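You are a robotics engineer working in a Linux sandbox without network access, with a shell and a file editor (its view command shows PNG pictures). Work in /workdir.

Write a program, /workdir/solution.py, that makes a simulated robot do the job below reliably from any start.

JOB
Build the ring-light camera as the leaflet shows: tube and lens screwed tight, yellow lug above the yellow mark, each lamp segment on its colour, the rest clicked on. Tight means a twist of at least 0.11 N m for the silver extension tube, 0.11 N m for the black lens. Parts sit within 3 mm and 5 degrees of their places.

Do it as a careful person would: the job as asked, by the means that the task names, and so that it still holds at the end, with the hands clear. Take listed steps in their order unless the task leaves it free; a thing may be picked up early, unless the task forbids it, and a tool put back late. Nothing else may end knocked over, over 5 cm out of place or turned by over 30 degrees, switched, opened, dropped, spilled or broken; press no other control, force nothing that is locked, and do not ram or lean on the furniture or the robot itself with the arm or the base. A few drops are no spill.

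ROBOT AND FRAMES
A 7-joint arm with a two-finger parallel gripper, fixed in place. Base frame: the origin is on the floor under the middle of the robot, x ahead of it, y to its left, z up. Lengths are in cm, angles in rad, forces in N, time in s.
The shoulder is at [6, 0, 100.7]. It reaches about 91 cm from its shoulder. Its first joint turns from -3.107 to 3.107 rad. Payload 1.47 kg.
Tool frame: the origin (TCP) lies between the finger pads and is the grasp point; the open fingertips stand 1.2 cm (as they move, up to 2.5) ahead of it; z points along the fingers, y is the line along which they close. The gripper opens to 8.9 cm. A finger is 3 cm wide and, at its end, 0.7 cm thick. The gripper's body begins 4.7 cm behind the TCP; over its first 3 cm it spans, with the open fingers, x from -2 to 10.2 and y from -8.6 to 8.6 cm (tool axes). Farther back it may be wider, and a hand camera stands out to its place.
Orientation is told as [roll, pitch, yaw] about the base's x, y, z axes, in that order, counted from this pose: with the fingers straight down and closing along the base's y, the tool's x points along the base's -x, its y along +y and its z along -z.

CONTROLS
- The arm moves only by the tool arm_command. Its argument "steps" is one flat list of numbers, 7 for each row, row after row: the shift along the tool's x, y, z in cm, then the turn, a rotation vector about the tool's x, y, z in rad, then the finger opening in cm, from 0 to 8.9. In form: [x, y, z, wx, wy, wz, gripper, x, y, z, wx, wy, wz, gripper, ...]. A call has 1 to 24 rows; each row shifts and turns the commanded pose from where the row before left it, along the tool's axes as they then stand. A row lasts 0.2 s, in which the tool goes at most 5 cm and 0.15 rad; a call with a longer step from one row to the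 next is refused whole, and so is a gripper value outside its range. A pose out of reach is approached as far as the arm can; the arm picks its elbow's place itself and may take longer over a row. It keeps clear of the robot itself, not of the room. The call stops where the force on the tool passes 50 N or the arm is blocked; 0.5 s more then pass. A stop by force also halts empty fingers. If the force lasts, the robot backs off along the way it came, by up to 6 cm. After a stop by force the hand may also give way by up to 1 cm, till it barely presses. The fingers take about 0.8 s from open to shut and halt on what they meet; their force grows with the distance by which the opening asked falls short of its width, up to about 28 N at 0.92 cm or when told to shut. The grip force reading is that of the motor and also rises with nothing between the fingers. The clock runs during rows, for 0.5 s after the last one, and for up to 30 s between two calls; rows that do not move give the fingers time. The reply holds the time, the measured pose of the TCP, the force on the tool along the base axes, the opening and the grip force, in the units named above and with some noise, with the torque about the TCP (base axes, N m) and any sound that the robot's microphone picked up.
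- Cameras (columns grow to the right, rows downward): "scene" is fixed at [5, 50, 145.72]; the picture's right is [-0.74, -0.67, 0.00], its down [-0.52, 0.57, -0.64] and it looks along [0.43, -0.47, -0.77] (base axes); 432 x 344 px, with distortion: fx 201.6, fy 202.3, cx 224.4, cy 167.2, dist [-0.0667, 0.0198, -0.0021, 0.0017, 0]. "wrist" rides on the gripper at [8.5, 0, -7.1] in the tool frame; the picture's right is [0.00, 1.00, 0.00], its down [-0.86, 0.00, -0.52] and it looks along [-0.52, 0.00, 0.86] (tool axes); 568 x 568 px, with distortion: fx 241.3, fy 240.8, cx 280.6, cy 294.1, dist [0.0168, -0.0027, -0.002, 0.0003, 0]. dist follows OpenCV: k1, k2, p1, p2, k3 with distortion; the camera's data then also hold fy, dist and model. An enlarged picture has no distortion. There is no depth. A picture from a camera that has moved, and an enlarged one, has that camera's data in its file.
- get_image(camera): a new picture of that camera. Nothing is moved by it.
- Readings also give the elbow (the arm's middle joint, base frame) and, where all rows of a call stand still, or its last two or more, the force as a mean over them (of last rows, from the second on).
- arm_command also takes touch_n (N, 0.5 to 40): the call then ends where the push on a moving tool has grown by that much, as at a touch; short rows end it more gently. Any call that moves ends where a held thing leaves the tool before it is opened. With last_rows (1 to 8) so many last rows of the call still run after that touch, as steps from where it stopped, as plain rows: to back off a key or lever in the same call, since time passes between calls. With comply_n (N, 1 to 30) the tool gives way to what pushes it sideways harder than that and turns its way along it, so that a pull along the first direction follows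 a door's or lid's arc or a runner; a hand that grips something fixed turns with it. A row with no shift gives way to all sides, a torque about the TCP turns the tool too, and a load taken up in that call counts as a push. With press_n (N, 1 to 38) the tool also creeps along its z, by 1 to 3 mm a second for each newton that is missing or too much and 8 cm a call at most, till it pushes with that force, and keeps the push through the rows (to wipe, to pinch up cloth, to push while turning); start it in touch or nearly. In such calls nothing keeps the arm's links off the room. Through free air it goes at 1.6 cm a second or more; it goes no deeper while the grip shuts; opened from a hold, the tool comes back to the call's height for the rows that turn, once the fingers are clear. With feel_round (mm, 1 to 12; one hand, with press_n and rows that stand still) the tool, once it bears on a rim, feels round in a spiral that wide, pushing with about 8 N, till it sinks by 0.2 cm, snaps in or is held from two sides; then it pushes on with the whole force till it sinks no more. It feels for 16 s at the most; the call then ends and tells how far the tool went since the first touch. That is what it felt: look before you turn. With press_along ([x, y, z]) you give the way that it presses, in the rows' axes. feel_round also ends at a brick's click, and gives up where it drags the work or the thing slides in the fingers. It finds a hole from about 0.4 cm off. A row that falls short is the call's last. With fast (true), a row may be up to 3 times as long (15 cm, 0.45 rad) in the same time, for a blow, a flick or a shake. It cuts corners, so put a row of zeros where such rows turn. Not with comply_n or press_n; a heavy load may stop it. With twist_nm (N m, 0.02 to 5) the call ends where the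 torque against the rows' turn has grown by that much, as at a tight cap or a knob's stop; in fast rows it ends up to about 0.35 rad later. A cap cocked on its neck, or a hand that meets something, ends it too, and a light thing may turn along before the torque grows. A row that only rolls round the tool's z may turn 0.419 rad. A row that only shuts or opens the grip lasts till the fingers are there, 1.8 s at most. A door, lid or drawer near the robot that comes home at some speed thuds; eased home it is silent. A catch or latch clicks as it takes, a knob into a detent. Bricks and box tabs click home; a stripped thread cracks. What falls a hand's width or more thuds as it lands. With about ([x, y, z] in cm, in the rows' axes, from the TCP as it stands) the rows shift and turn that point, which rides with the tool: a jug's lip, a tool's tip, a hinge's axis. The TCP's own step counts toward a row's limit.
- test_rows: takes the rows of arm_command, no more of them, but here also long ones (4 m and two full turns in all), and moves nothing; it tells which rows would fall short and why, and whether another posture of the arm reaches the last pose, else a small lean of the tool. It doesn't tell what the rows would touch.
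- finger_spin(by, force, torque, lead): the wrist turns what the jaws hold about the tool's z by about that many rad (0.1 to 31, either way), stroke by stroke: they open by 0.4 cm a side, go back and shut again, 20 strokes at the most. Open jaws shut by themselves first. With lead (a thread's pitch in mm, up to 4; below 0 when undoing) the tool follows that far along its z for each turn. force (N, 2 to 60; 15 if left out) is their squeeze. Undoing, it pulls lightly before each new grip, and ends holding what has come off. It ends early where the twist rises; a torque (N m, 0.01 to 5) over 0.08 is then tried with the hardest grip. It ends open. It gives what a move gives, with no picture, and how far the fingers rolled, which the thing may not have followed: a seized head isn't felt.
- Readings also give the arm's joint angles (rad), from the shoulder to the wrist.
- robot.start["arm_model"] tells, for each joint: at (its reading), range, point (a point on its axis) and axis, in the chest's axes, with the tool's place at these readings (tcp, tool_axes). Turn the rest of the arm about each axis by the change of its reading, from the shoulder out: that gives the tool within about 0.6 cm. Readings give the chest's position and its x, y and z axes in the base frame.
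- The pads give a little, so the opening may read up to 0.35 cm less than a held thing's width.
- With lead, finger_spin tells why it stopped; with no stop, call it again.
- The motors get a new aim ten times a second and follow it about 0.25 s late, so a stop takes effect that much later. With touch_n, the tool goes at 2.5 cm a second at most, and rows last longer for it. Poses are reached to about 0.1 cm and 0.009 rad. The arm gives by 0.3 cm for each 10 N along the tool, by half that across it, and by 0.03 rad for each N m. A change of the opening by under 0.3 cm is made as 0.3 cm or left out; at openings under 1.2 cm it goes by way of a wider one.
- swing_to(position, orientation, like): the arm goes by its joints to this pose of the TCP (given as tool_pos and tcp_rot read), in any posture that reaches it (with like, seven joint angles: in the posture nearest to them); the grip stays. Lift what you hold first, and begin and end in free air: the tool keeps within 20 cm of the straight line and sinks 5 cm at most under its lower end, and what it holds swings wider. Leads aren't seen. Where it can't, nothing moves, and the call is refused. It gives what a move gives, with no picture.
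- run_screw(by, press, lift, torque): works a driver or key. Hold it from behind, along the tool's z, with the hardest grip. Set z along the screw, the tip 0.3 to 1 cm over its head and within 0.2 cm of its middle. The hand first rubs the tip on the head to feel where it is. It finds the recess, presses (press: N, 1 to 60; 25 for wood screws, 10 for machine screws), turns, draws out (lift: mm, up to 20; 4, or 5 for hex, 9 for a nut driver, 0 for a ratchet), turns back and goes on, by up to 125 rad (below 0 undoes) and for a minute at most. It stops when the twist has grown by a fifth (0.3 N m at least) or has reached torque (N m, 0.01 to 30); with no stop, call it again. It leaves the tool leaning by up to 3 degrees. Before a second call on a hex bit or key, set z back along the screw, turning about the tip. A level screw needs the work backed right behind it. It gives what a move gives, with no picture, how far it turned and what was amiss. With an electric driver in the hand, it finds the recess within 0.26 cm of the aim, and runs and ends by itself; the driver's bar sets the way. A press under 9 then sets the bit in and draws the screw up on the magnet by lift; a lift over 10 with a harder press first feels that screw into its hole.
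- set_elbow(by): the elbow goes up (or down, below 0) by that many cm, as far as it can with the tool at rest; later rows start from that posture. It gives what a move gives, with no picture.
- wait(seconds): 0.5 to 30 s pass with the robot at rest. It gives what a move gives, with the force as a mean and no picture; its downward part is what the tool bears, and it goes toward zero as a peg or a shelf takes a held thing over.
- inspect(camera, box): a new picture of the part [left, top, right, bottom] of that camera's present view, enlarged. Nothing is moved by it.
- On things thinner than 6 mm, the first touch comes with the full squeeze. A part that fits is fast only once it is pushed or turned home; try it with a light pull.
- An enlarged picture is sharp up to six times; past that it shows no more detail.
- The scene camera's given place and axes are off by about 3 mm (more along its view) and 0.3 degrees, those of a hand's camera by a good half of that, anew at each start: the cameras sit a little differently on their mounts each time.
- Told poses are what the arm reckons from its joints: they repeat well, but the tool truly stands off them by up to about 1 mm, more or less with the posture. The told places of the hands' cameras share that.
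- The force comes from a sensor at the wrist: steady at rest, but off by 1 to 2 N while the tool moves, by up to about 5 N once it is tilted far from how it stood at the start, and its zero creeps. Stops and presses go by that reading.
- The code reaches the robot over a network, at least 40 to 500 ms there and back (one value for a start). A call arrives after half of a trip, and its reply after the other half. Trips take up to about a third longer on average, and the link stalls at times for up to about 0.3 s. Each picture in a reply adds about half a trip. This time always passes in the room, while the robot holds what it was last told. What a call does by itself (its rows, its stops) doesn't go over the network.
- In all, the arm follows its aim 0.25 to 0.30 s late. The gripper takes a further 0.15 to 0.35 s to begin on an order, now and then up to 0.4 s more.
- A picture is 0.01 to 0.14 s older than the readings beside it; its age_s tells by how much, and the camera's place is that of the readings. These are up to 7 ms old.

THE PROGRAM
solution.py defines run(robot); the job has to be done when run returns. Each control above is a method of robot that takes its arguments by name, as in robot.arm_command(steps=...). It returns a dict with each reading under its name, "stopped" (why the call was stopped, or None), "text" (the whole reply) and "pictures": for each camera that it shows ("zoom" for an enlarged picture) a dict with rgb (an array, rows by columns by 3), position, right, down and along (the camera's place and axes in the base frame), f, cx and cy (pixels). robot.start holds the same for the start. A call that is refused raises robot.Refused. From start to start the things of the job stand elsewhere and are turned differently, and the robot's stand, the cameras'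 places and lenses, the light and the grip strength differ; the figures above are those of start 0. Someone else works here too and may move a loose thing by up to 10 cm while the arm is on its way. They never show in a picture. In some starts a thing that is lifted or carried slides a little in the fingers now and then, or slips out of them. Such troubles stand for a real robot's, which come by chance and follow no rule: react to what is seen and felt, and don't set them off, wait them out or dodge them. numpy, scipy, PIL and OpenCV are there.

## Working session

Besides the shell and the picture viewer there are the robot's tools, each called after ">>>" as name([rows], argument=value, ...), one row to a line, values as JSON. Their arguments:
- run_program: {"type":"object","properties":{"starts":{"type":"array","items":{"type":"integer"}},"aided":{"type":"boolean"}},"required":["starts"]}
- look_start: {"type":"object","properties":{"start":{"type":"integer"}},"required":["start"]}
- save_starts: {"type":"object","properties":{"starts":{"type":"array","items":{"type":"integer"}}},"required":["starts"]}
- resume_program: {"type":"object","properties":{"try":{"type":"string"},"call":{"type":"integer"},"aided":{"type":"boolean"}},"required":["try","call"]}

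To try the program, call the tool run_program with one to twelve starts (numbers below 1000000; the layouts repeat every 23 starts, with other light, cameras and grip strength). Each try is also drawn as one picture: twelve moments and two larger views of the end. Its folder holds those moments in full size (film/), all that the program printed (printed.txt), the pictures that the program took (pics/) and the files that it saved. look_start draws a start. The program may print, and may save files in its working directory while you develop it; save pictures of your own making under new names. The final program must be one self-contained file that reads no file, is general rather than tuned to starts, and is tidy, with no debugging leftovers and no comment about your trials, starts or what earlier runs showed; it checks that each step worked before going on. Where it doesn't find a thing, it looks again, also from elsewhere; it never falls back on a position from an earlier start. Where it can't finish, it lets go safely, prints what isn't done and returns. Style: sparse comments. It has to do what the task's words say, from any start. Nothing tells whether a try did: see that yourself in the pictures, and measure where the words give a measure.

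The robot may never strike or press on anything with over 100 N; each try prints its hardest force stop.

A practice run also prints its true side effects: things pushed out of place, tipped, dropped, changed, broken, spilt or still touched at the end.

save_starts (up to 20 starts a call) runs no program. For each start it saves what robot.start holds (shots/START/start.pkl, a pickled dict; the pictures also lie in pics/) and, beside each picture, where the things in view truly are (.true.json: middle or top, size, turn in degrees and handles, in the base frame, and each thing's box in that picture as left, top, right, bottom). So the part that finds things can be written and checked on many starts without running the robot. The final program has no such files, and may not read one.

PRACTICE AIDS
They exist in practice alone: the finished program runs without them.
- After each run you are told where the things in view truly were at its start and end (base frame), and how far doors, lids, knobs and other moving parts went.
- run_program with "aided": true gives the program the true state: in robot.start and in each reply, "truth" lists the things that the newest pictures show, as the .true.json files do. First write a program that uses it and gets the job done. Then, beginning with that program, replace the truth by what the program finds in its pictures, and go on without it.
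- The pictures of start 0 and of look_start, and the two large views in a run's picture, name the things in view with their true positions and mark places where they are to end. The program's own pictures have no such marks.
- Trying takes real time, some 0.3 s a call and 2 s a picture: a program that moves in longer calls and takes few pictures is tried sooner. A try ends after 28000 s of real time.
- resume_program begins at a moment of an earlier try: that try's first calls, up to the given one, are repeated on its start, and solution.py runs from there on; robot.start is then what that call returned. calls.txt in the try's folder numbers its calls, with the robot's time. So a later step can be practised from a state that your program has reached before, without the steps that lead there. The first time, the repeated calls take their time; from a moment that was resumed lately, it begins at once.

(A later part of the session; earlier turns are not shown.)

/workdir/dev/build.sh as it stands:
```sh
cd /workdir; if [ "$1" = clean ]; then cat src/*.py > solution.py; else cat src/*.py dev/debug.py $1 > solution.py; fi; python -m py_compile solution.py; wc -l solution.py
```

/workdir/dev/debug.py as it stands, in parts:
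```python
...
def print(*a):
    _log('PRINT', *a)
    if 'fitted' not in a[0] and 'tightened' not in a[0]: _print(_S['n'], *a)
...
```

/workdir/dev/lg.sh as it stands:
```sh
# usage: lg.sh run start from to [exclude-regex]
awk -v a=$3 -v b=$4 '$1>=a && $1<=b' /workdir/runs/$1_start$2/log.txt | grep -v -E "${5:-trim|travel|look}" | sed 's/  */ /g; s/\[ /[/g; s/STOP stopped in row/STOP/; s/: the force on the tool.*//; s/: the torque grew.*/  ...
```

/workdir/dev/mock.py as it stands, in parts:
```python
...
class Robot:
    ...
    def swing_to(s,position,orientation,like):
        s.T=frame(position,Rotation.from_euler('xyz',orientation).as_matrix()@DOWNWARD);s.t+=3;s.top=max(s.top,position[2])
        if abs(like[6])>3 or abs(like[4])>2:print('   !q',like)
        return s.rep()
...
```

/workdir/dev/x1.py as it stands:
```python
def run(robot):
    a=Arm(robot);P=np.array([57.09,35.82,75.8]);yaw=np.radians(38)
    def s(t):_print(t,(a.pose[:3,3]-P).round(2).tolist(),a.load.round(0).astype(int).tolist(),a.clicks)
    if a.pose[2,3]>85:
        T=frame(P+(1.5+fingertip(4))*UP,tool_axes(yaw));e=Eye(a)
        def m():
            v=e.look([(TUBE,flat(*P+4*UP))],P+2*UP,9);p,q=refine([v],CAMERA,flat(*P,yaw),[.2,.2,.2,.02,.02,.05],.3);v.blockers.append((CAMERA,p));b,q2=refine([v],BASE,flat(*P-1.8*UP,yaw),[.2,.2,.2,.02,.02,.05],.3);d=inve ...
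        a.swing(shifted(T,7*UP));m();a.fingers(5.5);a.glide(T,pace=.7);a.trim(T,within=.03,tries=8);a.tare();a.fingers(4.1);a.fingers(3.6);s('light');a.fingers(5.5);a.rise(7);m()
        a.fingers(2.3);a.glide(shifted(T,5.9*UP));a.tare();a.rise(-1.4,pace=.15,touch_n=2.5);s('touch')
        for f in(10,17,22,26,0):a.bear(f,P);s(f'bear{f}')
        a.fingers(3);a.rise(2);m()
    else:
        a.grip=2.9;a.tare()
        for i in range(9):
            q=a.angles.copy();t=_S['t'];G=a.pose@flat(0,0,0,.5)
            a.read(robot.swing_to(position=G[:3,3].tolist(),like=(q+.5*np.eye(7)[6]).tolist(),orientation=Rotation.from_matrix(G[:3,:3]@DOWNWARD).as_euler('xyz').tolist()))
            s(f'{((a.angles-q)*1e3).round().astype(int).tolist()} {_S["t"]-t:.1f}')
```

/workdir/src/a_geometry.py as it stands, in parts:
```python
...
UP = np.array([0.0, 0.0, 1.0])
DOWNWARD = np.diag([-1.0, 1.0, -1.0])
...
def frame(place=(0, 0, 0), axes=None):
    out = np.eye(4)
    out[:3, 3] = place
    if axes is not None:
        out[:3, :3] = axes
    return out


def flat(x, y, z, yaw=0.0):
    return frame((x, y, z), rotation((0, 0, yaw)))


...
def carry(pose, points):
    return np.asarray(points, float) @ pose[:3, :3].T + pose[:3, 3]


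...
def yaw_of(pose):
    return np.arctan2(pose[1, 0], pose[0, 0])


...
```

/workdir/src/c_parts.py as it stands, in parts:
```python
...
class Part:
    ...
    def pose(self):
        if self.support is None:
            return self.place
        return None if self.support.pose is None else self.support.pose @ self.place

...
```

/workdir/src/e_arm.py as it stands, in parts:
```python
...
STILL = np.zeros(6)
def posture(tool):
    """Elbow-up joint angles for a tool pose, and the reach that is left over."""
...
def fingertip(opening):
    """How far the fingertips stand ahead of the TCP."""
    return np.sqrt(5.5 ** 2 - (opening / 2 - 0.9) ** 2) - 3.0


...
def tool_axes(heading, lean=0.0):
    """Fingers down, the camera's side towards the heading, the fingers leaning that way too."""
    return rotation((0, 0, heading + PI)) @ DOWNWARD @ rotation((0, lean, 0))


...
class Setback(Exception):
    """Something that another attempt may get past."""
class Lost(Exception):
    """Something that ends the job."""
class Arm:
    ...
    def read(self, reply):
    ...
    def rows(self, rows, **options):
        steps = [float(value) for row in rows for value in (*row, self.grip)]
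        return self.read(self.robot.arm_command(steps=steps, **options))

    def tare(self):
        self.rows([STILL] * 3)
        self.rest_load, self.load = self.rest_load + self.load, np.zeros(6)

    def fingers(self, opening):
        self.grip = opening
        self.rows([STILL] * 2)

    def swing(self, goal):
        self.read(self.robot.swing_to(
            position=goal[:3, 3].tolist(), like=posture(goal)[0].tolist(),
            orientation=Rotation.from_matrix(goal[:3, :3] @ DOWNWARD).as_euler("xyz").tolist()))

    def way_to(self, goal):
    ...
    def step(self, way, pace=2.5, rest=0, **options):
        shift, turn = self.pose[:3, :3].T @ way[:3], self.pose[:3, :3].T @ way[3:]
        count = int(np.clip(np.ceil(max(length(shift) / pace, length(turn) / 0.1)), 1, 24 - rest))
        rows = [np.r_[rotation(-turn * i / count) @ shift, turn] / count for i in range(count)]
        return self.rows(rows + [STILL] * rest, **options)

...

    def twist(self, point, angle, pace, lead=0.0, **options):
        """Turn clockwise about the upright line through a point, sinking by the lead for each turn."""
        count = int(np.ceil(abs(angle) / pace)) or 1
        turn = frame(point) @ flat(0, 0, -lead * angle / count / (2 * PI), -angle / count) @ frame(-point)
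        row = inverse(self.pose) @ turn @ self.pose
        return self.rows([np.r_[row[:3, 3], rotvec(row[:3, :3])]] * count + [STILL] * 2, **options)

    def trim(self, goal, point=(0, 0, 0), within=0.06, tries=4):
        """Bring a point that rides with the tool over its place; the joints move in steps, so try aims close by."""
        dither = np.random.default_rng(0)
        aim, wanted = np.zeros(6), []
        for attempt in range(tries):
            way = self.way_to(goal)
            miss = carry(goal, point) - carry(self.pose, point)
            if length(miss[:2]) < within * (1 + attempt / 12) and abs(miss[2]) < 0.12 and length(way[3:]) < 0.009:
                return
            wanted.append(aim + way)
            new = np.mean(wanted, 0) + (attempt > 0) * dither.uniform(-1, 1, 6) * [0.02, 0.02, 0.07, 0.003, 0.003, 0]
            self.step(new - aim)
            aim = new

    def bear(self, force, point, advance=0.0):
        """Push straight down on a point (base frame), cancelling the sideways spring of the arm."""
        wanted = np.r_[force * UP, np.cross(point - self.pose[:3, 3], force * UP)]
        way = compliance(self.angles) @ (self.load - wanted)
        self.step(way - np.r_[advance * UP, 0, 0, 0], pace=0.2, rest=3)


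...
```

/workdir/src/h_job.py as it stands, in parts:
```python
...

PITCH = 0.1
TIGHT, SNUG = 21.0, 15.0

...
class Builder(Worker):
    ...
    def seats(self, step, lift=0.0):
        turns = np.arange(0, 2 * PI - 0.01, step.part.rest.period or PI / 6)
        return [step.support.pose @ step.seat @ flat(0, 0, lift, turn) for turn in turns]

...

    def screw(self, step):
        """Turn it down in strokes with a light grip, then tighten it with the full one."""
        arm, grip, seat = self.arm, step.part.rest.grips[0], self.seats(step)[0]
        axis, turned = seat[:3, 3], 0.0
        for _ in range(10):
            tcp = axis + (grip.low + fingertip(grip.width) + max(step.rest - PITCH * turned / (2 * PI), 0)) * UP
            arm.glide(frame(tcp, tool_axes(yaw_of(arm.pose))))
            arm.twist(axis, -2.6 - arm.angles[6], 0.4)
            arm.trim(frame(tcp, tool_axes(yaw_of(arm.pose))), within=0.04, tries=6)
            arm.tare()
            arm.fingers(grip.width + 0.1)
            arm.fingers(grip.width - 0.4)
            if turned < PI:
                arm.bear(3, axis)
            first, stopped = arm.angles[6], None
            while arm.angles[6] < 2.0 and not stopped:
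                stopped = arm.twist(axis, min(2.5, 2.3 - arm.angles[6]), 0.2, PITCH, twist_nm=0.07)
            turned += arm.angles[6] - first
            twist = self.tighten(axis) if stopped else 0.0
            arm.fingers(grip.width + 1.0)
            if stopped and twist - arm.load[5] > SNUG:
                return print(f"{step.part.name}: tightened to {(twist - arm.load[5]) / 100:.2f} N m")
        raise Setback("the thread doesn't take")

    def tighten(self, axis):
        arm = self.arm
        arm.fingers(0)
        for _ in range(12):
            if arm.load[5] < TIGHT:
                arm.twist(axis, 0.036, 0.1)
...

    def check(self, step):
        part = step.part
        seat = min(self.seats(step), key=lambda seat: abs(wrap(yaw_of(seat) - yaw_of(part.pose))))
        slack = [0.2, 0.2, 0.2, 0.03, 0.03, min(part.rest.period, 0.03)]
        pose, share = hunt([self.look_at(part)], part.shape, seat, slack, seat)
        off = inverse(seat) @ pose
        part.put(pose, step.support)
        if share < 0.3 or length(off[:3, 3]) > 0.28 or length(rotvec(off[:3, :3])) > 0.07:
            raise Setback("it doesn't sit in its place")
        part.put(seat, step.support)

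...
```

```bash
cd /workdir && W=150 sh dev/lg.sh 025 47 60 260 'travel|look' | grep -v trim | head -150
```

```text
60 push_home.press.bear [26.08 32.11 82.76] W [1 1 18 8 3 0] op 2.4 q7 0.46 HEARD snap 
61 push_home.press.bear [26.08 32.07 82.78] W [1 1 2 8 1 -2] op 2.33 q7 0.45 
62 push_home.rise [26.04 32. 84.83] W [0 -1 0 9 -3 -1] op 2.33 q7 0.44 
64 FIT check CAMERA [26.19 32.08 75.89] 31.3 d [-0.01 -0.02 0.17] [0.1 0.2 -0.1] q 0.94 0.1s
64 PRINT camera: fitted
67 ## glance ['filter@37.0,17.1,0', 'white lamp segment@52.9,-5.4,147', 'blue lamp segment@46.1,18.0,-134', 'red lamp segment@43.1,9.3,-137', 'green l
69 fetch.grasp.fingers [50.04 11.24 82.56] W [0 0 -1 7 -5 0] op 4.85 q7 0.79 
71 FIT measure TUBE [50.07 11.16 74.13] -0.0 d [0.03 -0.11 0.13] [0. -0. -0.] q 0.88 0.1s
72 fetch.grasp.glide [50.03 11.17 79.7 ] W [0 0 0 4 -7 1] op 4.85 q7 0.77 
73 fetch.grasp.glide [50.1 11.22 77.29] W [0 -1 0 9 5 -1] op 4.85 q7 0.77 
75 fetch.grasp.fingers [50.09 11.15 77.43] W [0 -1 0 10 -2 0] op 3.27 q7 0.79 
76 fetch.rise [50.09 11.19 79.94] W [0 -1 0 10 2 -1] op 3.27 q7 0.79 
80 FIT measure BASE [26.17 32.1 73.99] -148.5 d [0.01 -0. 0.07] [-0. -0. 0.1] q 0.88 0.2s
82 FIT measure_hold TUBE [26.17 32.12 82.19] 91.2 d [0.02 -0.01 -0. ] [0.3 -0.1 0. ] q 0.93 0.1s
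83 offer.glide [26.13 32.1 83.9 ] W [0 0 0 7 -4 -1] op 3.27 q7 -0.06 
91 offer.tare [26.18 32.13 83.95] W [0 0 0 8 -3 -1] op 3.27 q7 -0.06 
92 offer.sink.rise [26.19 32.15 83.46] W [0 0 0 -4 3 0] op 3.25 q7 -0.06 STOP 6
92 ## sink extension tube True over rest 0.07
93 release.fingers [26.19 32.15 83.47] W [0 0 0 -6 0 0] op 4.45 q7 -0.06 
94 screw.twist [26.12 32.03 83.46] W [0 0 0 -1 -2 0] op 4.45 q7 -2.63 
97 screw.tare [26.14 32.12 83.35] W [0 0 0 -4 3 0] op 4.45 q7 -2.62 
98 screw.fingers [26.14 32.12 83.35] W [0 0 0 -1 1 0] op 3.35 q7 -2.62 
99 screw.fingers [26.15 32.08 83.35] W [1 -1 0 -6 2 -1] op 3.2 q7 -2.62 
100 screw.bear [26.15 32.08 83.35] W [0 -1 3 -7 3 -2] op 3.2 q7 -2.62 
101 screw.twist [26.2 32.1 83.3] W [-1 -1 3 0 -5 2] op 3.2 q7 -0.12 
102 screw.twist [26.2 32.02 83.26] W [0 -1 3 2 1 2] op 3.2 q7 2.30 
103 screw.fingers [26.26 32.09 83.22] W [0 0 1 6 3 0] op 4.25 q7 2.29 
104 screw.twist [26.13 32.05 83.23] W [0 0 0 1 -4 -1] op 4.25 q7 -2.60 
111 screw.tare [26.14 32.14 83.23] W [0 0 0 3 -2 0] op 4.25 q7 -2.59 
112 screw.fingers [26.15 32.11 83.23] W [0 0 0 -3 2 0] op 3.35 q7 -2.59 
113 screw.fingers [26.17 32.07 83.24] W [0 -1 0 -1 2 0] op 3.27 q7 -2.59 
114 screw.twist [26.19 32.06 83.21] W [0 0 0 -3 2 0] op 3.27 q7 -0.11 
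115 screw.twist [26.17 32.09 83.19] W [2 -2 0 0 -2 2] op 3.27 q7 2.32 
116 screw.fingers [26.1 32.14 83.19] W [1 0 0 -5 0 1] op 4.33 q7 2.32 
117 screw.twist [26.18 32.18 83.17] W [-1 0 0 -1 -4 0] op 4.33 q7 -2.61 
120 screw.tare [26.2 32.05 83.16] W [0 0 0 3 3 0] op 4.33 q7 -2.60 
121 screw.fingers [26.2 32.05 83.16] W [0 0 0 0 0 0] op 3.45 q7 -2.60 
122 screw.fingers [26.19 32.07 83.17] W [0 0 0 -1 -2 1] op 3.27 q7 -2.60 
123 screw.twist [26.16 32.06 83.14] W [2 -1 0 -6 -6 2] op 3.27 q7 -0.11 
124 screw.twist [26.2 32.11 83.13] W [2 -3 0 -5 -9 2] op 3.27 q7 2.29 
125 screw.fingers [26.16 32.25 83.24] W [0 -1 -1 -7 -2 1] op 4.33 q7 2.27 
126 screw.glide [26.11 32.17 83.11] W [0 0 0 -6 -5 0] op 4.33 q7 2.29 
127 screw.twist [26.27 32.14 83.07] W [0 0 0 -2 -4 0] op 4.33 q7 -2.59 
131 screw.tare [26.14 32.05 83.16] W [0 1 -1 -8 -4 0] op 4.33 q7 -2.59 
132 screw.fingers [26.15 32.06 83.16] W [0 0 0 -1 -2 0] op 3.4 q7 -2.59 
133 screw.fingers [26.15 32.06 83.17] W [0 0 1 -2 -2 -1] op 3.25 q7 -2.59 
134 screw.twist [26.18 32.09 83.13] W [-1 -3 1 -5 7 3] op 3.2 q7 -0.09 
135 screw.twist [26.17 32.1 83.11] W [-2 -1 1 1 2 -6] op 3.2 q7 1.33 STOP 9 tq
136 screw.tighten.fingers [26.17 32.1 83.11] W [-1 -1 0 3 2 -2] op 3.2 q7 1.33 
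137 screw.tighten.twist [26.17 32.1 83.11] W [0 -1 0 5 5 14] op 3.2 q7 1.36 
138 screw.tighten.twist [26.17 32.1 83.11] W [0 0 0 -1 0 14] op 3.2 q7 1.40 
139 screw.tighten.twist [26.18 32.1 83.1 ] W [0 0 0 4 2 15] op 3.2 q7 1.43 
140 screw.tighten.twist [26.18 32.1 83.1 ] W [0 0 1 5 -5 19] op 3.2 q7 1.47 
141 screw.tighten.twist [26.18 32.1 83.1 ] W [0 0 1 0 3 17] op 3.2 q7 1.50 
142 screw.tighten.twist [26.18 32.1 83.1 ] W [0 -1 0 6 4 18] op 3.2 q7 1.53 
143 screw.tighten.twist [26.19 32.09 83.1 ] W [0 0 0 0 2 17] op 3.2 q7 1.57 
144 screw.tighten.twist [26.18 32.09 83.09] W [0 -1 0 6 -3 42] op 3.2 q7 1.60 
145 screw.tighten.bear [26.18 32.09 83.09] W [0 0 0 4 -1 4] op 3.2 q7 1.59 
146 screw.fingers [26.18 32.09 83.09] W [0 0 0 3 -3 1] op 4.33 q7 1.59 
146 PRINT extension tube: tightened to 0.41 N m
147 withdraw.rise [26.19 32.04 85.11] W [0 0 0 2 3 0] op 4.33 q7 1.57 
148 withdraw.glide [26.13 32.1 87.13] W [0 0 0 0 5 1] op 4.33 q7 1.55 
150 FIT check TUBE [26.2 32. 79.94] 91.5 d [-0.1 -0.02 0.16] [-0.3 -0.1 -0. ] q 0.74 1.2s
150 PRINT extension tube: fitted
153 ## glance ['base@26.1,32.1,-148', 'lens@17.2,42.3,-0']
155 fetch.grasp.fingers [17.15 42.3 84.66] W [0 0 0 4 5 1] op 5.4 q7 -0.26 
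157 FIT measure LENS [17.21 42.25 74.06] 0.0 d [0.04 -0.03 0.06] [-0. 0. 0.] q 0.73 0.5s
158 fetch.grasp.glide [17.2 42.22 81.81] W [0 -1 0 8 1 0] op 5.4 q7 -0.26 
159 fetch.grasp.glide [17.23 42.24 78.26] W [0 0 1 4 3 1] op 5.4 q7 -0.26 
160 fetch.grasp.fingers [17.19 42.24 78.27] W [0 0 1 2 4 1] op 3.88 q7 -0.25 
161 fetch.rise [17.2 42.22 80.79] W [0 0 -1 -1 3 0] op 3.88 q7 -0.25 
165 FIT measure BASE [26.16 32.08 73.98] -148.5 d [-0.06 0.04 -0.02] [-0. -0. 0.] q 0.87 0.1s
167 FIT measure_hold LENS [26.12 32.1 84.29] -28.4 d [0.02 -0.02 -0.04] [-0. -0.2 -0. ] q 0.69 2.3s
168 offer.glide [26.11 31.97 86.76] W [0 0 0 2 -8 0] op 3.88 q7 -0.07 
172 offer.tare [26.14 32.04 86.84] W [0 0 -1 2 1 1] op 3.88 q7 -0.07 
173 offer.sink.rise [26.15 32.05 86.33] W [0 -1 1 -2 -3 -1] op 3.88 q7 -0.07 STOP 6
173 ## sink lens True over rest 0.02
174 release.fingers [26.15 32.04 86.33] W [0 0 1 2 -2 -1] op 5.08 q7 -0.07 
175 screw.twist [26.14 32.11 86.33] W [0 0 1 5 1 -1] op 5.08 q7 -2.58 
179 screw.tare [26.16 32.12 86.36] W [0 0 1 2 -1 -1] op 5.08 q7 -2.58 
180 screw.fingers [26.16 32.13 86.37] W [0 0 0 -1 -1 1] op 4.0 q7 -2.57 
181 screw.fingers [26.17 32.1 86.37] W [0 0 0 2 -3 1] op 3.88 q7 -2.57 
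182 screw.bear [26.16 32.1 86.37] W [0 0 3 -2 0 1] op 3.88 q7 -2.57 
183 screw.twist [26.19 32.08 86.34] W [1 3 2 -1 -3 2] op 3.88 q7 -0.12 
184 screw.twist [26.13 32.05 86.28] W [3 1 3 -10 18 5] op 3.88 q7 2.29 
185 screw.fingers [26.15 32.06 86.28] W [0 0 0 1 1 0] op 4.92 q7 2.29 
186 screw.twist [26.01 31.99 86.19] W [0 0 0 -6 -1 1] op 4.92 q7 -2.55 
188 screw.tare [26.16 32.11 86.26] W [0 0 0 -2 -1 0] op 4.92 q7 -2.56 
189 screw.fingers [26.16 32.11 86.26] W [0 0 0 2 -1 0] op 4.05 q7 -2.56 
190 screw.fingers [26.16 32.1 86.27] W [0 0 0 3 -1 0] op 3.88 q7 -2.56 
191 screw.twist [26.14 32.08 86.24] W [2 -1 0 -2 -1 0] op 3.88 q7 -0.09 
192 screw.twist [26.18 32.09 86.22] W [0 0 0 -4 -1 -1] op 3.88 q7 2.26 
193 screw.fingers [26.18 32.09 86.22] W [0 0 0 -6 0 1] op 4.92 q7 2.26 
194 screw.twist [26.12 32.07 86.26] W [0 0 0 -1 4 1] op 4.92 q7 -2.53 
198 screw.tare [26.19 32.07 86.19] W [0 0 0 -1 1 0] op 4.92 q7 -2.53 
199 screw.fingers [26.19 32.08 86.19] W [0 0 0 2 2 0] op 4.05 q7 -2.53 
200 screw.fingers [26.19 32.1 86.2 ] W [0 0 0 3 0 1] op 3.88 q7 -2.53 
201 screw.twist [26.14 32.03 86.16] W [0 1 0 2 5 -2] op 3.88 q7 -0.08 
202 screw.twist [26.16 32.09 86.13] W [0 0 0 -2 -4 0] op 3.88 q7 2.31 
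203 screw.fingers [26.12 32.06 86.2 ] W [0 0 0 2 5 1] op 4.92 q7 2.31 
204 screw.twist [26.12 32.14 86.18] W [0 0 0 5 3 0] op 4.92 q7 -2.57 
206 screw.tare [26.16 32.06 86.07] W [0 0 0 1 -1 1] op 4.92 q7 -2.57 
207 screw.fingers [26.17 32.06 86.07] W [0 0 0 2 0 1] op 4.05 q7 -2.57 
208 screw.fingers [26.16 32.06 86.08] W [0 0 0 1 2 0] op 3.88 q7 -2.57 
209 screw.twist [26.16 32.06 86.05] W [1 1 0 5 8 -3] op 3.88 q7 -0.10 
210 screw.twist [26.16 32.07 86.03] W [-1 -1 0 -5 8 -7] op 3.88 q7 1.18 STOP 7 tq
211 screw.tighten.fingers [26.16 32.07 86.03] W [0 0 0 -4 6 -3] op 3.88 q7 1.18 
212 screw.tighten.twist [26.16 32.07 86.03] W [0 -1 3 -6 2 8] op 3.88 q7 1.21 
213 screw.tighten.twist [26.16 32.07 86.03] W [0 -1 3 -1 5 11] op 3.88 q7 1.25 
214 screw.tighten.twist [26.16 32.07 86.03] W [0 -1 3 -4 -3 11] op 3.88 q7 1.28 
215 screw.tighten.twist [26.16 32.07 86.03] W [0 -1 3 0 3 13] op 3.88 q7 1.32 
216 screw.tighten.twist [26.16 32.07 86.03] W [0 -1 3 0 3 14] op 3.88 q7 1.35 
217 screw.tighten.twist [26.16 32.07 86.03] W [0 -1 3 -3 4 17] op 3.88 q7 1.39 
218 screw.tighten.twist [26.16 32.07 86.03] W [0 -1 3 -2 3 18] op 3.88 q7 1.42 
219 screw.tighten.twist [26.16 32.07 86.03] W [0 -1 3 1 6 19] op 3.88 q7 1.46 
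220 screw.tighten.twist [26.16 32.07 86.03] W [0 -1 3 3 4 19] op 3.88 q7 1.50 
221 screw.tighten.twist [26.16 32.07 86.03] W [0 -1 3 0 4 20] op 3.88 q7 1.53 
222 screw.tighten.twist [26.16 32.07 86.03] W [0 -1 3 -5 5 27] op 3.88 q7 1.56 
223 screw.tighten.bear [26.16 32.07 86.03] W [0 0 0 -1 2 5] op 3.88 q7 1.56 
224 screw.fingers [26.16 32.07 86.03] W [0 0 0 -4 2 0] op 4.88 q7 1.56 
224 PRINT lens: tightened to 0.27 N m
225 withdraw.rise [26.14 32.07 88.09] W [0 0 0 2 6 -1] op 4.88 q7 1.55 
226 withdraw.glide [26.18 32.08 91.33] W [0 0 0 -2 4 -1] op 4.88 q7 1.54 
228 FIT check LENS [26.12 32.03 81.87] -28.5 d [-0.01 -0.06 0.08] [0.2 0.2 0. ] q 0.78 1.7s
228 PRINT lens: fitted
231 ## glance ['base@26.1,32.1,-149', 'filter@37.1,17.1,0', 'blue lamp segment@46.1,17.9,-135', 'red lamp segment@43.2,9.2,-137', 'pillar holder@45.7,
233 fetch.grasp.fingers [37.02 17.09 81.18] W [0 0 0 1 1 0] op 6.08 q7 -0.02 
235 FIT measure FILTER [37.11 17.05 74.06] -0.0 d [0.05 -0.05 0.06] [-0. 0. -0.] q 0.97 0.1s
236 fetch.grasp.glide [37.13 17.05 78.31] W [0 0 0 4 1 0] op 6.08 q7 -0.02 
237 fetch.grasp.glide [37.13 17.03 76.56] W [0 0 0 2 6 0] op 6.08 q7 -0.02 
238 fetch.grasp.fingers [37.11 17.01 76.56] W [0 0 0 3 6 0] op 4.55 q7 -0.03 
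239 fetch.rise [37.11 17.07 79.07] W [0 0 0 3 6 -1] op 4.55 q7 -0.04 
244 FIT measure BASE [26.16 32.11 73.99] -148.5 d [0.01 0.03 -0.01] [-0. -0. 0.2] q 0.89 0.2s
246 FIT measure_hold FILTER [26.16 32.17 88.37] 31.2 d [0.01 0.03 -0.02] [0.3 -0.2 0. ] q 0.94 0.1s
247 offer.glide [26.16 32.01 89.24] W [0 0 0 -2 5 -1] op 4.55 q7 -0.07 
255 offer.tare [26.13 32.12 89.26] W [0 0 -1 0 5 -1] op 4.55 q7 -0.06 
256 offer.sink.rise [26.14 32.13 88.7 ] W [0 0 0 -8 2 0] op 4.55 q7 -0.06 STOP 7
257 offer.sink.bear [26.12 32.06 88.51] W [1 1 0 0 -4 0] op 4.55 q7 -0.06 
258 offer.sink.rise [26.11 32.05 88.45] W [1 1 1 -7 1 1] op 4.55 q7 -0.06 STOP 3
258 ## sink filter True over rest 0.03
259 release.fingers [26.06 31.99 88.47] W [0 0 1 -4 1 1] op 5.75 q7 -0.06 
260 withdraw.rise [26.09 31.99 90.46] W [0 0 0 -4 -2 0] op 5.75 q7 -0.07 
```

```bash
cd /workdir && cut -c1-220 runs/009_start21/printed.txt | tail -25; echo; cut -c1-220 runs/010_start21/printed.txt | tail -30; grep -n -B6 -A6 finger_spin runs/009_start21/*.py old/src1/* dev/*.py 2>/dev/null | head -60; ls runs/009_start21
```

```text
shut [62.28, 18.66, 77.92] [-0.002, -0.005, 1.805] W [-0.2, -0.0, 0.1, 5.0, -4.0, 0.0] op 4.0
 in hand [-0.021  0.024 -0.025] [-0.     0.001  0.   ] 0.87
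 over [-0.014 -0.032  1.155] trim s 6.2
touch [0.03 0.01 0.11] [52.62, 0.66, 79.86] [-0.002, -0.005, 1.583] W [-0.5, -0.3, 1.2, 6.0, -6.0, -1.0] op 4.0 stopped in row 12: the
bear 4 [-0.02 -0.01  0.11] [52.57, 0.64, 79.86] [-0.003, -0.005, 1.583] W [0.7, 0.6, 3.3, 2.0, -6.0, -1.0] op 4.0
bear 8 [-0.03 -0.    0.13] [52.55, 0.65, 79.88] [-0.005, -0.005, 1.581] W [-0.2, -0.2, 9.1, 0.0, -2.0, 0.0] op 4.0
bear 12 [-0.03 -0.01  0.13] [52.56, 0.63, 79.88] [-0.002, -0.009, 1.581] W [0.8, 0.3, 10.1, 0.0, -10.0, 1.0] op 4.0
bear 16 [-0.04  0.    0.12] [52.55, 0.64, 79.87] [-0.004, -0.009, 1.581] W [-0.0, -0.3, 15.2, -3.0, -6.0, 0.0] op 4.0
bear 20 [ 0.02  0.01 -0.01] [52.6, 0.65, 79.74] [-0.005, -0.009, 1.581] W [0.5, 0.6, 18.4, -5.0, 3.0, -5.0] op 4.0 heard: snap
bear 24 [ 0.02  0.01 -0.02] [52.6, 0.66, 79.73] [-0.005, -0.005, 1.581] W [-0.4, -0.2, 23.1, 12.0, -3.0, -23.0] op 4.0
bear 0 [ 0.02  0.01 -0.02] [52.6, 0.66, 79.73] [-0.005, -0.005, 1.579] W [1.0, 0.3, 1.9, -1.0, -8.0, -1.0] op 4.0
 check [-0.009 -0.024  0.018] [0.001 0.005 1.   ] 0.97
shut [39.5, 0.1, 77.32] [0.002, 0.0, 2.095] W [-0.1, 0.1, 0.1, 0.0, 6.0, 0.0] op 3.28
 in hand [ 0.102 -0.117  0.055] [-0.003 -0.004  0.   ] 0.87
 over [0.006 0.029 0.824] trim s 7.0
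touch [0.01 0.03 0.28] [52.58, 0.73, 83.35] [0.004, -0.005, 2.094] W [-0.5, 0.2, 1.1, -2.0, 0.0, 0.0] op 3.28 heard: pop stopped in row 6: the 
bear 3 [-0.01  0.01  0.28] [52.55, 0.71, 83.35] [0.0, -0.004, 2.095] W [1.1, 1.0, 2.4, 3.0, -7.0, 3.0] op 3.28
spin [-0.01  0.03  0.18] [52.57, 0.68, 83.25] [-0.003, -0.018, 2.091] W [-0.2, 0.2, 0.1, -4.0, -1.0, 1.0] op 4.87 heard: snap fingers rolled: 6.283 strokes: 4
 check [-0.088  0.124 -0.133] [-0.017  0.036  0.999] 0.48
spin [0.01 0.   0.07] [52.58, 0.66, 83.14] [-0.005, -0.016, 2.089] W [-0.3, 0.0, 0.2, 2.0, -2.0, -1.0] op 4.87 fingers rolled: 6.283 strokes: 4
 check [-0.019 -0.028  0.125] [-0.002  0.008  1.   ] 0.89
spin [0.07 0.06 0.07] [52.6, 0.65, 83.13] [-0.024, -0.012, 2.576] W [-0.0, 0.1, 0.1, 4.0, 5.0, 1.0] op 3.33 heard: pop fingers rolled: 2.653 strokes: 3 stopped: it has come off its thread and is still held
 check [ 0.009 -0.013  0.094] [-0.004  0.004  1.   ] 0.95

start [52.63, 0.63, 83.16] [-0.024, -0.012, 2.575] W [0.2, 0.4, 0.0, 1.0, 2.0, 0.0] op 3.33 heard: snap
dict_keys(['stopped', 'text', 't', 'tool_pos', 'tcp_rot', 'force', 'mean force', 'wrist_torque', 'opening', 'gripper_force', 'joint angles', 'elbow', "joints allow a turn about the tool's z of", 'chest position', 'chest 
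pull -2 [52.63, 0.64, 83.17] [-0.024, -0.012, 2.575] W [0.8, -0.1, -2.6, 5.0, -1.0, -1.0] op 3.33
pull -4 [52.64, 0.64, 83.17] [-0.024, -0.014, 2.576] W [-1.8, 0.4, -4.4, 5.0, 3.0, 3.0] op 3.33
pull 0 [52.62, 0.64, 83.17] [-0.026, -0.011, 2.573] W [1.9, -1.2, 0.1, 3.0, 5.0, -4.0] op 3.33
turn [52.62, 0.64, 83.16] [-0.026, -0.009, 2.557] W [2.7, -1.5, 0.1, 3.0, -1.0, 0.0] op 3.33
turn [52.58, 0.64, 83.18] [-0.029, -0.01, 2.529] W [1.9, -1.4, 1.2, -8.0, -11.0, -1.0] op 3.33 heard: pop
turn [52.54, 0.64, 83.15] [-0.026, -0.012, 2.512] W [2.2, -0.3, 1.6, 7.0, -7.0, 0.0] op 3.33
turn [52.54, 0.65, 83.15] [-0.027, -0.011, 2.494] W [1.4, -1.8, 2.4, 2.0, -4.0, 0.0] op 3.33
turn [52.53, 0.65, 83.15] [-0.026, -0.011, 2.474] W [1.4, -1.7, 2.7, 1.0, -8.0, 0.0] op 3.33
turn [52.53, 0.64, 83.15] [-0.026, -0.011, 2.457] W [1.0, -0.8, 2.7, 4.0, -3.0, 0.0] op 3.33
turn [52.55, 0.64, 83.14] [-0.024, -0.014, 2.431] W [0.8, -0.9, 2.8, 3.0, 2.0, 0.0] op 3.33
turn [52.54, 0.65, 83.15] [-0.025, -0.012, 2.414] W [1.9, -1.1, 2.3, 1.0, -2.0, -1.0] op 3.33
pull -2 [52.65, 0.6, 83.28] [-0.023, -0.016, 2.414] W [-0.6, -0.2, -1.0, 5.0, 6.0, -2.0] op 3.33
pull -4 [52.66, 0.62, 83.4] [-0.019, -0.017, 2.414] W [-2.0, -0.8, -2.2, -2.0, 11.0, -2.0] op 3.33
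pull 0 [52.58, 0.6, 83.33] [-0.023, -0.014, 2.407] W [-0.1, -0.0, -1.8, 3.0, -7.0, 0.0] op 3.33
unturn [52.54, 0.58, 83.31] [-0.028, -0.012, 2.416] W [1.5, 0.4, -1.4, 11.0, -12.0, -2.0] op 3.33
unturn [52.58, 0.56, 83.3] [-0.025, -0.021, 2.424] W [1.2, -0.2, -0.9, 1.0, -10.0, -2.0] op 3.28
unturn [52.58, 0.58, 83.29] [-0.024, -0.019, 2.437] W [0.2, 0.0, -0.4, -1.0, -3.0, -3.0] op 3.28
unturn [52.58, 0.58, 83.33] [-0.024, -0.019, 2.445] W [0.4, -0.2, -2.0, 2.0, 0.0, -1.0] op 3.28
runs/009_start21/solution.py-478-    hold=pick(a,CAMERA,flat(62.284,18.654,74,D(-76.51)),(0,0),D(-76.51),4,1.6)
runs/009_start21/solution.py-479-    over(a,hold,S_CAM,1.2);press(a,hold,S_CAM,(4,8,12,16,20,24,0))
runs/009_start21/solution.py-480-    a.fingers(6);a.rise(5);check(a,CAMERA,S_CAM,[(BASE,B)])
runs/009_start21/solution.py-481-    hold=pick(a,TUBE,flat(39.457,.173,74),(0,0),D(-60),3.3,.8)
runs/009_start21/solution.py-482-    over(a,hold,S_TUBE,.8,D(-60));press(a,hold,S_TUBE,(3,))
runs/009_start21/solution.py-483-    for i in range(3):
runs/009_start21/solution.py:484:        a.read(robot.finger_spin(by=6.28,force=15,torque=.16,lead=.8));dsay(a,hold,S_TUBE,'spin');a.grip=a.opening
runs/009_start21/solution.py-485-        check(a,TUBE,S_TUBE)
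--
dev/e3.py-3-    hold=pick(a,CAMERA,flat(62.284,18.654,74,D(-76.51)),(0,0),D(-76.51),4,1.6)
dev/e3.py-4-    over(a,hold,S_CAM,1.2);press(a,hold,S_CAM,(4,8,12,16,20,24,0))
dev/e3.py-5-    a.fingers(6);a.rise(5);check(a,CAMERA,S_CAM,[(BASE,B)])
dev/e3.py-6-    hold=pick(a,TUBE,flat(39.457,.173,74),(0,0),D(-60),3.3,.8)
dev/e3.py-7-    over(a,hold,S_TUBE,.8,D(-60));press(a,hold,S_TUBE,(3,))
dev/e3.py-8-    for i in range(3):
dev/e3.py:9:        a.read(robot.finger_spin(by=6.28,force=15,torque=.16,lead=.8));dsay(a,hold,S_TUBE,'spin');a.grip=a.opening
dev/e3.py-10-        check(a,TUBE,S_TUBE)
calls.txt
film
film.png
log.pkl
pics
printed.txt
solution.py
```

```bash
cd /workdir && sed -i "s/^    a=Arm(robot);P=/    robot.start['pictures']=robot.get_image(camera='wrist')['pictures']\n    a=Arm(robot);P=/" dev/x1.py && sh dev/build.sh dev/x1.py && cut -c1-150 runs/026_start48/printed.txt runs/027_start48/printed.txt runs/028_start46/printed.txt | head -70; W=150 sh dev/lg.sh 025 48 112 176 'travel|look|trim'
```

```text
1366 solution.py
grip [0.01, -0.01, 3.91] 0.1 [0, 0, 0, 0, -2, 1] 0
bear10 [-0.01, -0.03, 3.89] 0.1 [0, 0, 9, -1, -8, 0] 0
bear20 [0.02, -0.06, 3.79] 0.1 [0, -1, 17, -9, 0, 2] 1
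bear24 [0.02, -0.06, 3.79] 0.1 [0, 1, 23, 1, -1, -3] 1
bear0 [0.02, -0.05, 3.79] 0.1 [-1, -1, 5, 17, -9, -1] 1
tw [0.02, -0.05, 3.79] 0.2 [-1, -1, 5, 18, -10, -25] 1
tw [0.02, -0.05, 3.79] 0.5 [-1, 0, 4, -5, 1, -74] 1
tw [0.03, -0.04, 3.78] 0.9 [-1, 0, 4, 7, -7, -114] 1
tw [0.03, -0.04, 3.78] 0.9 [0, 0, 5, -7, 5, -51] 1
tw [0.03, -0.04, 3.78] 0.8 [0, 0, 5, -7, 6, -5] 1
tw [0.03, -0.04, 3.78] 0.5 [0, 0, 5, -5, 7, 22] 1
tw [0.03, -0.04, 3.78] 0.1 [0, -1, 5, -6, 5, 63] 1
tw [0.04, -0.04, 3.78] -0.2 [1, -1, 5, -3, 6, 89] 1
tw [0.04, -0.04, 3.78] -0.2 [3, 1, 3, -7, 8, 50] 1
tw [0.04, -0.04, 3.78] -0.1 [1, 1, 4, 13, -6, 1] 1
bear-4 [0.04, -0.04, 3.78] -0.1 [-2, 0, -5, -19, 5, -1] 1
bear-8 [0.04, -0.03, 3.78] -0.1 [-1, -1, -12, 16, 14, 1] 1
bear-12 [0.04, -0.04, 3.78] -0.1 [0, -1, -12, -15, 8, -1] 1
bear-16 [0.04, -0.04, 3.78] -0.1 [-1, 0, -15, 8, -13, -1] 1
bear0 [0.04, -0.04, 3.78] 0.0 [2, 3, 1, 8, 4, 1] 1
bear10 [0.04, -0.04, 3.78] 0.0 [0, 1, 8, -13, -1, 0] 1
bear20 [0.04, -0.04, 3.78] -0.1 [-2, -2, 20, 12, -1, 5] 1
bear24 [0.03, -0.04, 3.77] 0.0 [2, 1, 21, 2, 6, 6] 1
bear0 [0.03, -0.04, 3.77] 0.0 [-2, -2, 4, 1, -23, 4] 1
up [-0.19, -0.08, 5.3] 0.0 [0, 0, -1, 1, -4, 0] 0
touch [-0.05, -0.02, 3.91] 0.0 [-1, 0, 0, 0, -6, 0] 0
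bear10 [-0.04, -0.04, 3.89] -0.0 [-2, -1, 9, -3, -6, 2] 0
bear20 [-0.06, -0.04, 3.87] -0.0 [-1, 0, 18, 3, -6, 0] 0
bear24 [-0.06, -0.09, 3.76] 0.1 [1, 0, 21, 7, -7, -19] 1
bear0 [-0.06, -0.08, 3.76] -0.0 [0, -1, 4, 15, -11, -1] 1
open [-0.01, 0.01, 3.83] [0, 0, 0, 0, 0, 0] 0
light [0.01, -0.02, 3.84] [0, 0, 0, 0, -1, 0] 0
grip [0.01, -0.02, 3.84] [0, 0, 0, -2, -1, -1] 0
bear-4 [0.01, 0.01, 3.98] [-1, -1, -1, -4, 1, 3] 0
bear-8 [0.06, -0.01, 4.4] [-3, -2, -2, -9, 6, 6] 0
bear0 [0.01, -0.05, 4.29] [0, 0, -1, 4, -7, 1] 0
bear10 [0.01, -0.09, 3.98] [2, 2, 5, 7, -12, 6] 0
bear20 [0.01, -0.08, 3.96] [0, 0, 16, 0, -7, 2] 0
bear24 [0.03, -0.04, 3.85] [1, 2, 22, 4, 2, -1] 1
bear0 [0.03, -0.04, 3.85] [-2, -2, 4, 22, -13, 2] 1
tw [0.03, -0.04, 3.85] [-1, -1, 4, -1, 0, -44] 1
tw [0.03, -0.04, 3.85] [-2, -2, 4, 22, -14, -1] 1
tw [0.03, -0.04, 3.85] [-1, -2, 4, 2, 1, 55] 1
tw [0.03, -0.04, 3.85] [-1, -1, 4, -3, 0, 5] 1
bear-8 [0.03, -0.04, 3.85] [-3, -2, -10, 6, -17, 3] 1
bear-12 [0.03, -0.04, 3.85] [-2, -1, -14, 2, 16, -1] 1
bear-16 [0.03, -0.04, 3.85] [1, 0, -16, 1, 15, 2] 1
bear-20 [0.03, -0.04, 3.85] [1, 0, -20, -6, -16, 0] 1
bear-24 [0.31, 0.17, 5.21] [0, 0, -1, -1, -5, 0] 0
wait [-0.01, -0.03, 10.53] [-1, -1, 0, 10, -3, 1] 1
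wait [-0.01, -0.03, 10.53] [-1, -1, 0, 7, -4, 1] 1
bear2 [-0.02, -0.05, 10.53] [0, 1, 2, 14, -6, 0] 1
bear6 [-0.02, -0.05, 10.52] [0, 0, 7, 3, 4, 2] 1
bear12 [-0.02, -0.06, 10.52] [0, 0, 11, -8, -4, 3] 1
bear0 [-0.03, -0.06, 10.52] [2, 1, 1, 1, -7, -3] 1
up [0.01, -0.04, 11.54] [0, 0, -2, 5, -3, -1] 0
touch [-0.02, -0.04, 10.65] [0, 0, 2, -4, 6, 1] 0
light [-0.01, -0.04, 10.64] [0, 0, 2, -2, 7, 1] 0
open [-0.04, -0.04, 10.54] [0, 0, 3, 2, 2, 0] 0
light [-0.04, -0.04, 10.56] [0, 0, 2, -1, 1, 1] 0
hard [-0.04, -0.04, 10.56] [0, 0, 2, 0, 2, 0] 0
112 FIT measure BASE [57.08 35.81 73.94] 38.0 d [-0. -0.02 0.01] [0. -0. 0.] q 0.88 0.1s
114 FIT measure_hold TUBE [57.09 35.94 82.21] 8.1 d [0.06 -0.08 -0.05] [0.3 0.1 -0. ] q 0.87 0.1s
115 offer.glide [56.96 35.72 83.82] W [0 0 0 3 4 0] op 3.28 q7 -0.05 
118 offer.tare [56.98 35.7 83.77] W [0 0 0 4 -2 0] op 3.28 q7 -0.05 
119 offer.sink.rise [57.02 35.73 83.39] W [1 0 0 -1 -1 -1] op 3.28 q7 -0.05 STOP 5
119 ## sink extension tube True over rest 0.15
120 release.fingers [57.02 35.73 83.39] W [0 0 0 2 2 -1] op 4.49 q7 -0.05 
121 screw.twist [57.11 35.8 83.41] W [0 0 0 1 -1 -1] op 4.49 q7 -2.38 
122 screw.tare [57.12 35.8 83.42] W [0 0 0 2 1 -1] op 4.49 q7 -2.38 
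123 screw.fingers [57.11 35.8 83.42] W [0 0 0 0 -1 0] op 3.39 q7 -2.38 
124 screw.fingers [57.12 35.76 83.43] W [0 0 0 -1 0 0] op 3.28 q7 -2.38 
125 screw.bear [57.12 35.75 83.43] W [0 0 3 -1 1 -1] op 3.28 q7 -2.38 
126 screw.twist [57.11 35.76 83.37] W [3 1 3 11 -2 1] op 3.28 q7 -0.09 
127 screw.twist [57. 35.82 83.39] W [2 1 3 2 -10 1] op 3.2 q7 2.11 HEARD pop 
128 screw.fingers [56.87 35.78 83.19] W [1 0 1 0 -1 1] op 4.25 q7 2.10 
129 screw.glide [57.02 35.79 83.19] W [0 0 0 2 2 0] op 4.25 q7 2.11 
130 screw.twist [57.09 35.9 83.22] W [0 0 0 -2 -1 0] op 4.25 q7 -2.22 
134 screw.tare [57.08 35.8 83.21] W [0 0 0 -1 -2 0] op 4.25 q7 -2.23 
135 screw.fingers [57.09 35.8 83.21] W [0 0 0 -3 0 0] op 3.35 q7 -2.23 
136 screw.fingers [57.09 35.8 83.22] W [0 0 0 -1 0 0] op 3.2 q7 -2.23 
137 screw.twist [57.09 35.76 83.19] W [0 0 0 -2 1 0] op 3.2 q7 0.07 
138 screw.twist [57.05 35.82 83.23] W [1 0 0 -8 -4 2] op 3.2 q7 2.13 
139 screw.fingers [57.04 35.84 83.23] W [0 0 0 -2 3 0] op 4.25 q7 2.13 
140 screw.twist [57.07 35.86 83.25] W [0 0 0 -2 2 0] op 4.25 q7 -2.21 
145 screw.tare [57.11 35.82 83.11] W [0 0 0 2 4 0] op 4.25 q7 -2.21 
146 screw.fingers [57.11 35.82 83.11] W [0 0 0 -4 -2 0] op 3.35 q7 -2.21 
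147 screw.fingers [57.12 35.81 83.12] W [0 0 0 -4 0 -1] op 3.2 q7 -2.21 
148 screw.twist [57.01 35.74 83.1 ] W [2 -1 0 -7 -14 0] op 3.2 q7 0.07 
149 screw.twist [57.1 35.98 83.09] W [1 0 0 -5 -4 -1] op 3.2 q7 2.13 
150 screw.fingers [57.1 35.98 83.09] W [0 0 0 -5 -1 0] op 4.25 q7 2.13 
151 screw.glide [57.07 35.72 83.08] W [0 0 0 -3 1 0] op 4.25 q7 2.13 
152 screw.twist [56.99 35.83 83.11] W [0 0 0 -3 1 0] op 4.25 q7 -2.23 
154 screw.tare [57.07 35.78 83.01] W [0 0 0 -2 -1 0] op 4.25 q7 -2.23 
155 screw.fingers [57.07 35.78 83.01] W [0 0 0 -1 1 0] op 3.35 q7 -2.23 
156 screw.fingers [57.07 35.78 83.01] W [0 0 0 0 1 0] op 3.2 q7 -2.23 
157 screw.twist [57.05 35.86 83.03] W [2 -1 0 -11 -12 -3] op 3.2 q7 0.09 
158 screw.twist [57.15 35.89 83. ] W [0 -1 0 -1 -2 -7] op 3.2 q7 1.77 STOP 12 tq
159 screw.tighten.fingers [57.14 35.9 83.01] W [0 -1 0 -2 -3 -3] op 3.2 q7 1.77 
160 screw.tighten.twist [57.14 35.89 83.01] W [0 0 0 -2 -4 6] op 3.2 q7 1.80 
161 screw.tighten.twist [57.14 35.89 83.01] W [0 0 0 -2 -2 9] op 3.2 q7 1.83 
162 screw.tighten.twist [57.14 35.89 83.01] W [0 0 0 2 2 10] op 3.2 q7 1.87 
163 screw.tighten.twist [57.14 35.89 83. ] W [0 0 0 -3 0 11] op 3.2 q7 1.90 
164 screw.tighten.twist [57.14 35.89 83. ] W [0 0 0 -1 -4 14] op 3.2 q7 1.93 
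165 screw.tighten.twist [57.14 35.88 83. ] W [0 0 0 -1 0 16] op 3.2 q7 1.97 
166 screw.tighten.twist [57.15 35.87 83. ] W [0 0 0 1 -3 17] op 3.2 q7 2.00 
167 screw.tighten.twist [57.15 35.87 83. ] W [0 0 0 -2 1 19] op 3.2 q7 2.03 
168 screw.tighten.twist [57.15 35.87 83. ] W [0 0 0 0 -3 18] op 3.2 q7 2.06 
169 screw.tighten.twist [57.16 35.85 83. ] W [1 -1 0 -2 -11 19] op 3.2 q7 2.09 
170 screw.tighten.twist [57.17 35.86 83. ] W [2 -1 0 -7 -11 27] op 3.2 q7 2.13 
171 screw.tighten.bear [57.2 35.85 83. ] W [-1 0 0 5 8 5] op 3.2 q7 2.12 
172 screw.fingers [57.26 35.8 83.01] W [-1 0 0 1 1 -1] op 4.33 q7 2.13 
172 PRINT extension tube: tightened to 0.28 N m
173 withdraw.rise [57.23 35.79 85.06] W [0 0 0 -1 1 -1] op 4.33 q7 2.13 
174 withdraw.glide [57.25 35.84 87.12] W [0 0 0 1 1 0] op 4.33 q7 2.14 
175 push_home.fingers [57.25 35.8 87.11] W [0 0 0 4 3 -1] op 2.3 q7 2.14 
176 push_home.glide [57.13 35.83 85.76] W [0 0 0 1 2 -1] op 2.3 q7 2.13 
```

>>> resume_program(try="runs/025_start48", call=174)

```text
start 48: the program ran to its end; ended at 316 s after 28 calls; force stops 0; side effects: none; picture: runs/031_start48/film.png
truly, at the start (base frame, cm): camera base middle [57.1, 35.8, 75.4], turned 38.0 degrees; ring housing middle [80.8, 14.5, 74.6], turned -43.0 degrees; white lamp segment middle [44.7, 23.0, 74.5], turned 37.0 degrees; blue lamp segment middle [58.8, 12.2, 74.5], turned 71.0 degrees; red lamp segment middle [70.0, 30.8, 74.5], turned 175.0 degrees; green lamp segment middle [69.3, 3.0, 74.5], turned 153.0 degrees; blue camera middle [20.8, 52.8, 76.2], turned 78.0 degrees; silver extension tube middle [39.0, 37.7, 75.2], turned 1.0 degrees; black lens middle [27.0, 74.1, 76.3], turned 23.0 degrees; brass-rimmed filter middle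 [54.6, 53.5, 74.6], turned 111.0 degrees; pillar middle [43.9, 51.7, 80.9], turned -45.0 degrees; pillar middle [47.4, 48.2, 80.9], turned -45.0 degrees; white diffuser ring middle [34.0, 59.9, 74.8], turned -24.0 degrees
truly, at the end (base frame, cm): camera base middle [57.1, 35.8, 75.4], turned 38.0 degrees; ring housing middle [80.8, 14.5, 74.6], turned -43.0 degrees; white lamp segment middle [44.7, 23.0, 74.5], turned 37.0 degrees; blue lamp segment middle [58.8, 12.2, 74.5], turned 71.0 degrees; red lamp segment middle [70.0, 30.8, 74.5], turned 175.0 degrees; green lamp segment middle [69.3, 3.0, 74.5], turned 153.0 degrees; blue camera middle [57.1, 35.8, 78.0], turned 38.0 degrees; silver extension tube middle [57.1, 35.8, 81.0], turned 9.0 degrees; black lens middle [27.0, 74.1, 76.3], turned 23.0 degrees; brass-rimmed filter middle [54.6, 53.5, 74.6], turned 111.0 degrees; pillar middle [43.9, 51.7, 80.9], turned -45.0 degrees; pillar middle [47.4, 48.2, 80.9], turned -45.0 degrees; white diffuser ring middle [34.0, 59.9, 74.8], turned -24.0 degrees; leaflet middle [76.7, 54.7, 87.3], turned -51.0 degrees
[ 0.06 -0.03  2.09] [0.  0.  0.1] 0.8301886792452831 0.8063241106719368
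light [0.02, -0.04, 3.97] [-1, -1, 0, -3, 3, 4] 0
[0.04 0.02 2.08] [-0.1  0.2  0.1] 0.8509316770186336 0.859122401847575
touch [0.02, 0.08, 9.09] [0, 0, 1, 3, -2, -1] 0
bear10 [0.01, 0.05, 9.06] [0, 0, 9, -2, -2, 0] 0
bear17 [0.03, 0.06, 9.04] [-1, 0, 16, 0, 1, -1] 0
bear22 [-0.01, 0.03, 8.91] [1, 1, 19, 0, -6, -1] 0
bear26 [-0.02, 0.03, 8.9] [0, 0, 25, -5, -1, -1] 0
bear0 [-0.01, 0.02, 8.93] [0, -1, 6, 0, 4, -1] 0
[-0.01  0.02  1.96] [-0.2  1.   0.1] 0.8536585365853658 0.84375
```

```bash
cd /workdir && cp -r src old/src2 && python - <<'E'
import re
p='src/e_arm.py'; s=open(p).read()
s=s.replace('''    def swing(self, goal):
        self.read(self.robot.swing_to(
            position=goal[:3, 3].tolist(), like=posture(goal)[0].tolist(),
            orientation=Rotation.from_matrix(goal[:3, :3] @ DOWNWARD).as_euler("xyz").tolist()))
''','''    def swing(self, goal, like=None):
        return self.read(self.robot.swing_to(
            position=goal[:3, 3].tolist(), like=(posture(goal)[0] if like is None else like).tolist(),
            orientation=Rotation.from_matrix(goal[:3, :3] @ DOWNWARD).as_euler("xyz").tolist()))

    def roll(self, angle, advance=0.0):
        """Turn by the last joint, starting from the measured pose so that any sideways strain is let off."""
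        self.swing(self.pose @ flat(0, 0, advance, angle), self.angles + angle * np.eye(7)[6])
''')
s=s[:s.index('    def twist(self')]+s[s.index('    def trim(self'):]
open(p,'w').write(s)
p='src/h_job.py'; s=open(p).read()
s=s.replace('TIGHT, SNUG = 21.0, 15.0','SEATED, TIGHT, ENOUGH = 5.5, 17.5, 14.0')
s=s[:s.index('    def screw(self')]+'''    def screw(self, step):
        """Turn it down in strokes with a light grip, then tighten it with the full one."""
        arm, grip, seat = self.arm, step.part.rest.grips[0], self.seats(step)[0]
        for stroke in range(9):
            tcp = carry(seat, (grip.low + fingertip(grip.width) + max(step.rest - 0.07 * stroke, 0)) * UP)
            arm.roll(-2.6 - arm.angles[6])
            arm.trim(frame(tcp, tool_axes(yaw_of(arm.pose))), within=0.04, tries=8)
            arm.tare()
            arm.fingers(grip.width + 0.1)
            arm.fingers(grip.width - 0.4)
            while arm.angles[6] < 2.0 and arm.load[5] < SEATED:
                arm.roll(0.4, 0.04)
            twist = self.tighten() if arm.load[5] >= SEATED else 0.0
            arm.fingers(grip.width + 1.0)
            if twist - arm.load[5] > ENOUGH:
                return print(f"{step.part.name}: tightened to {(twist - arm.load[5]) / 100:.2f} N m")
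        raise Setback("the thread doesn't take")

    def tighten(self):
        arm = self.arm
        arm.fingers(0)
        for _ in range(12):
            if arm.load[5] < TIGHT:
                arm.rows([(0, 0, 0, 0, 0, 0.03), STILL, STILL])
        twist = arm.load[5]
        arm.bear(0, arm.pose[:3, 3])
        return twist

'''+s[s.index('    def check(self'):]
s=s.replace("PITCH = 0.1\n","")
open(p,'w').write(s)
E
cat > dev/x2.py <<'E'
_steps = Builder.steps
def _s(self):
    for i, s in enumerate(_steps(self)):
        if i == 4: raise Lost('test end')
        yield s
Builder.steps = _s
_ph = Builder.push_home
def _p(self, step, clicks):
    if step.fastening == 'screw' and self.arm.clicks < clicks: raise Lost('popped')
    return _ph(self, step, clicks)
Builder.push_home = _p
Builder.stand_clear = lambda self: None
E
sh dev/build.sh dev/x2.py; nproc
```

```text
1350 solution.py
2
```

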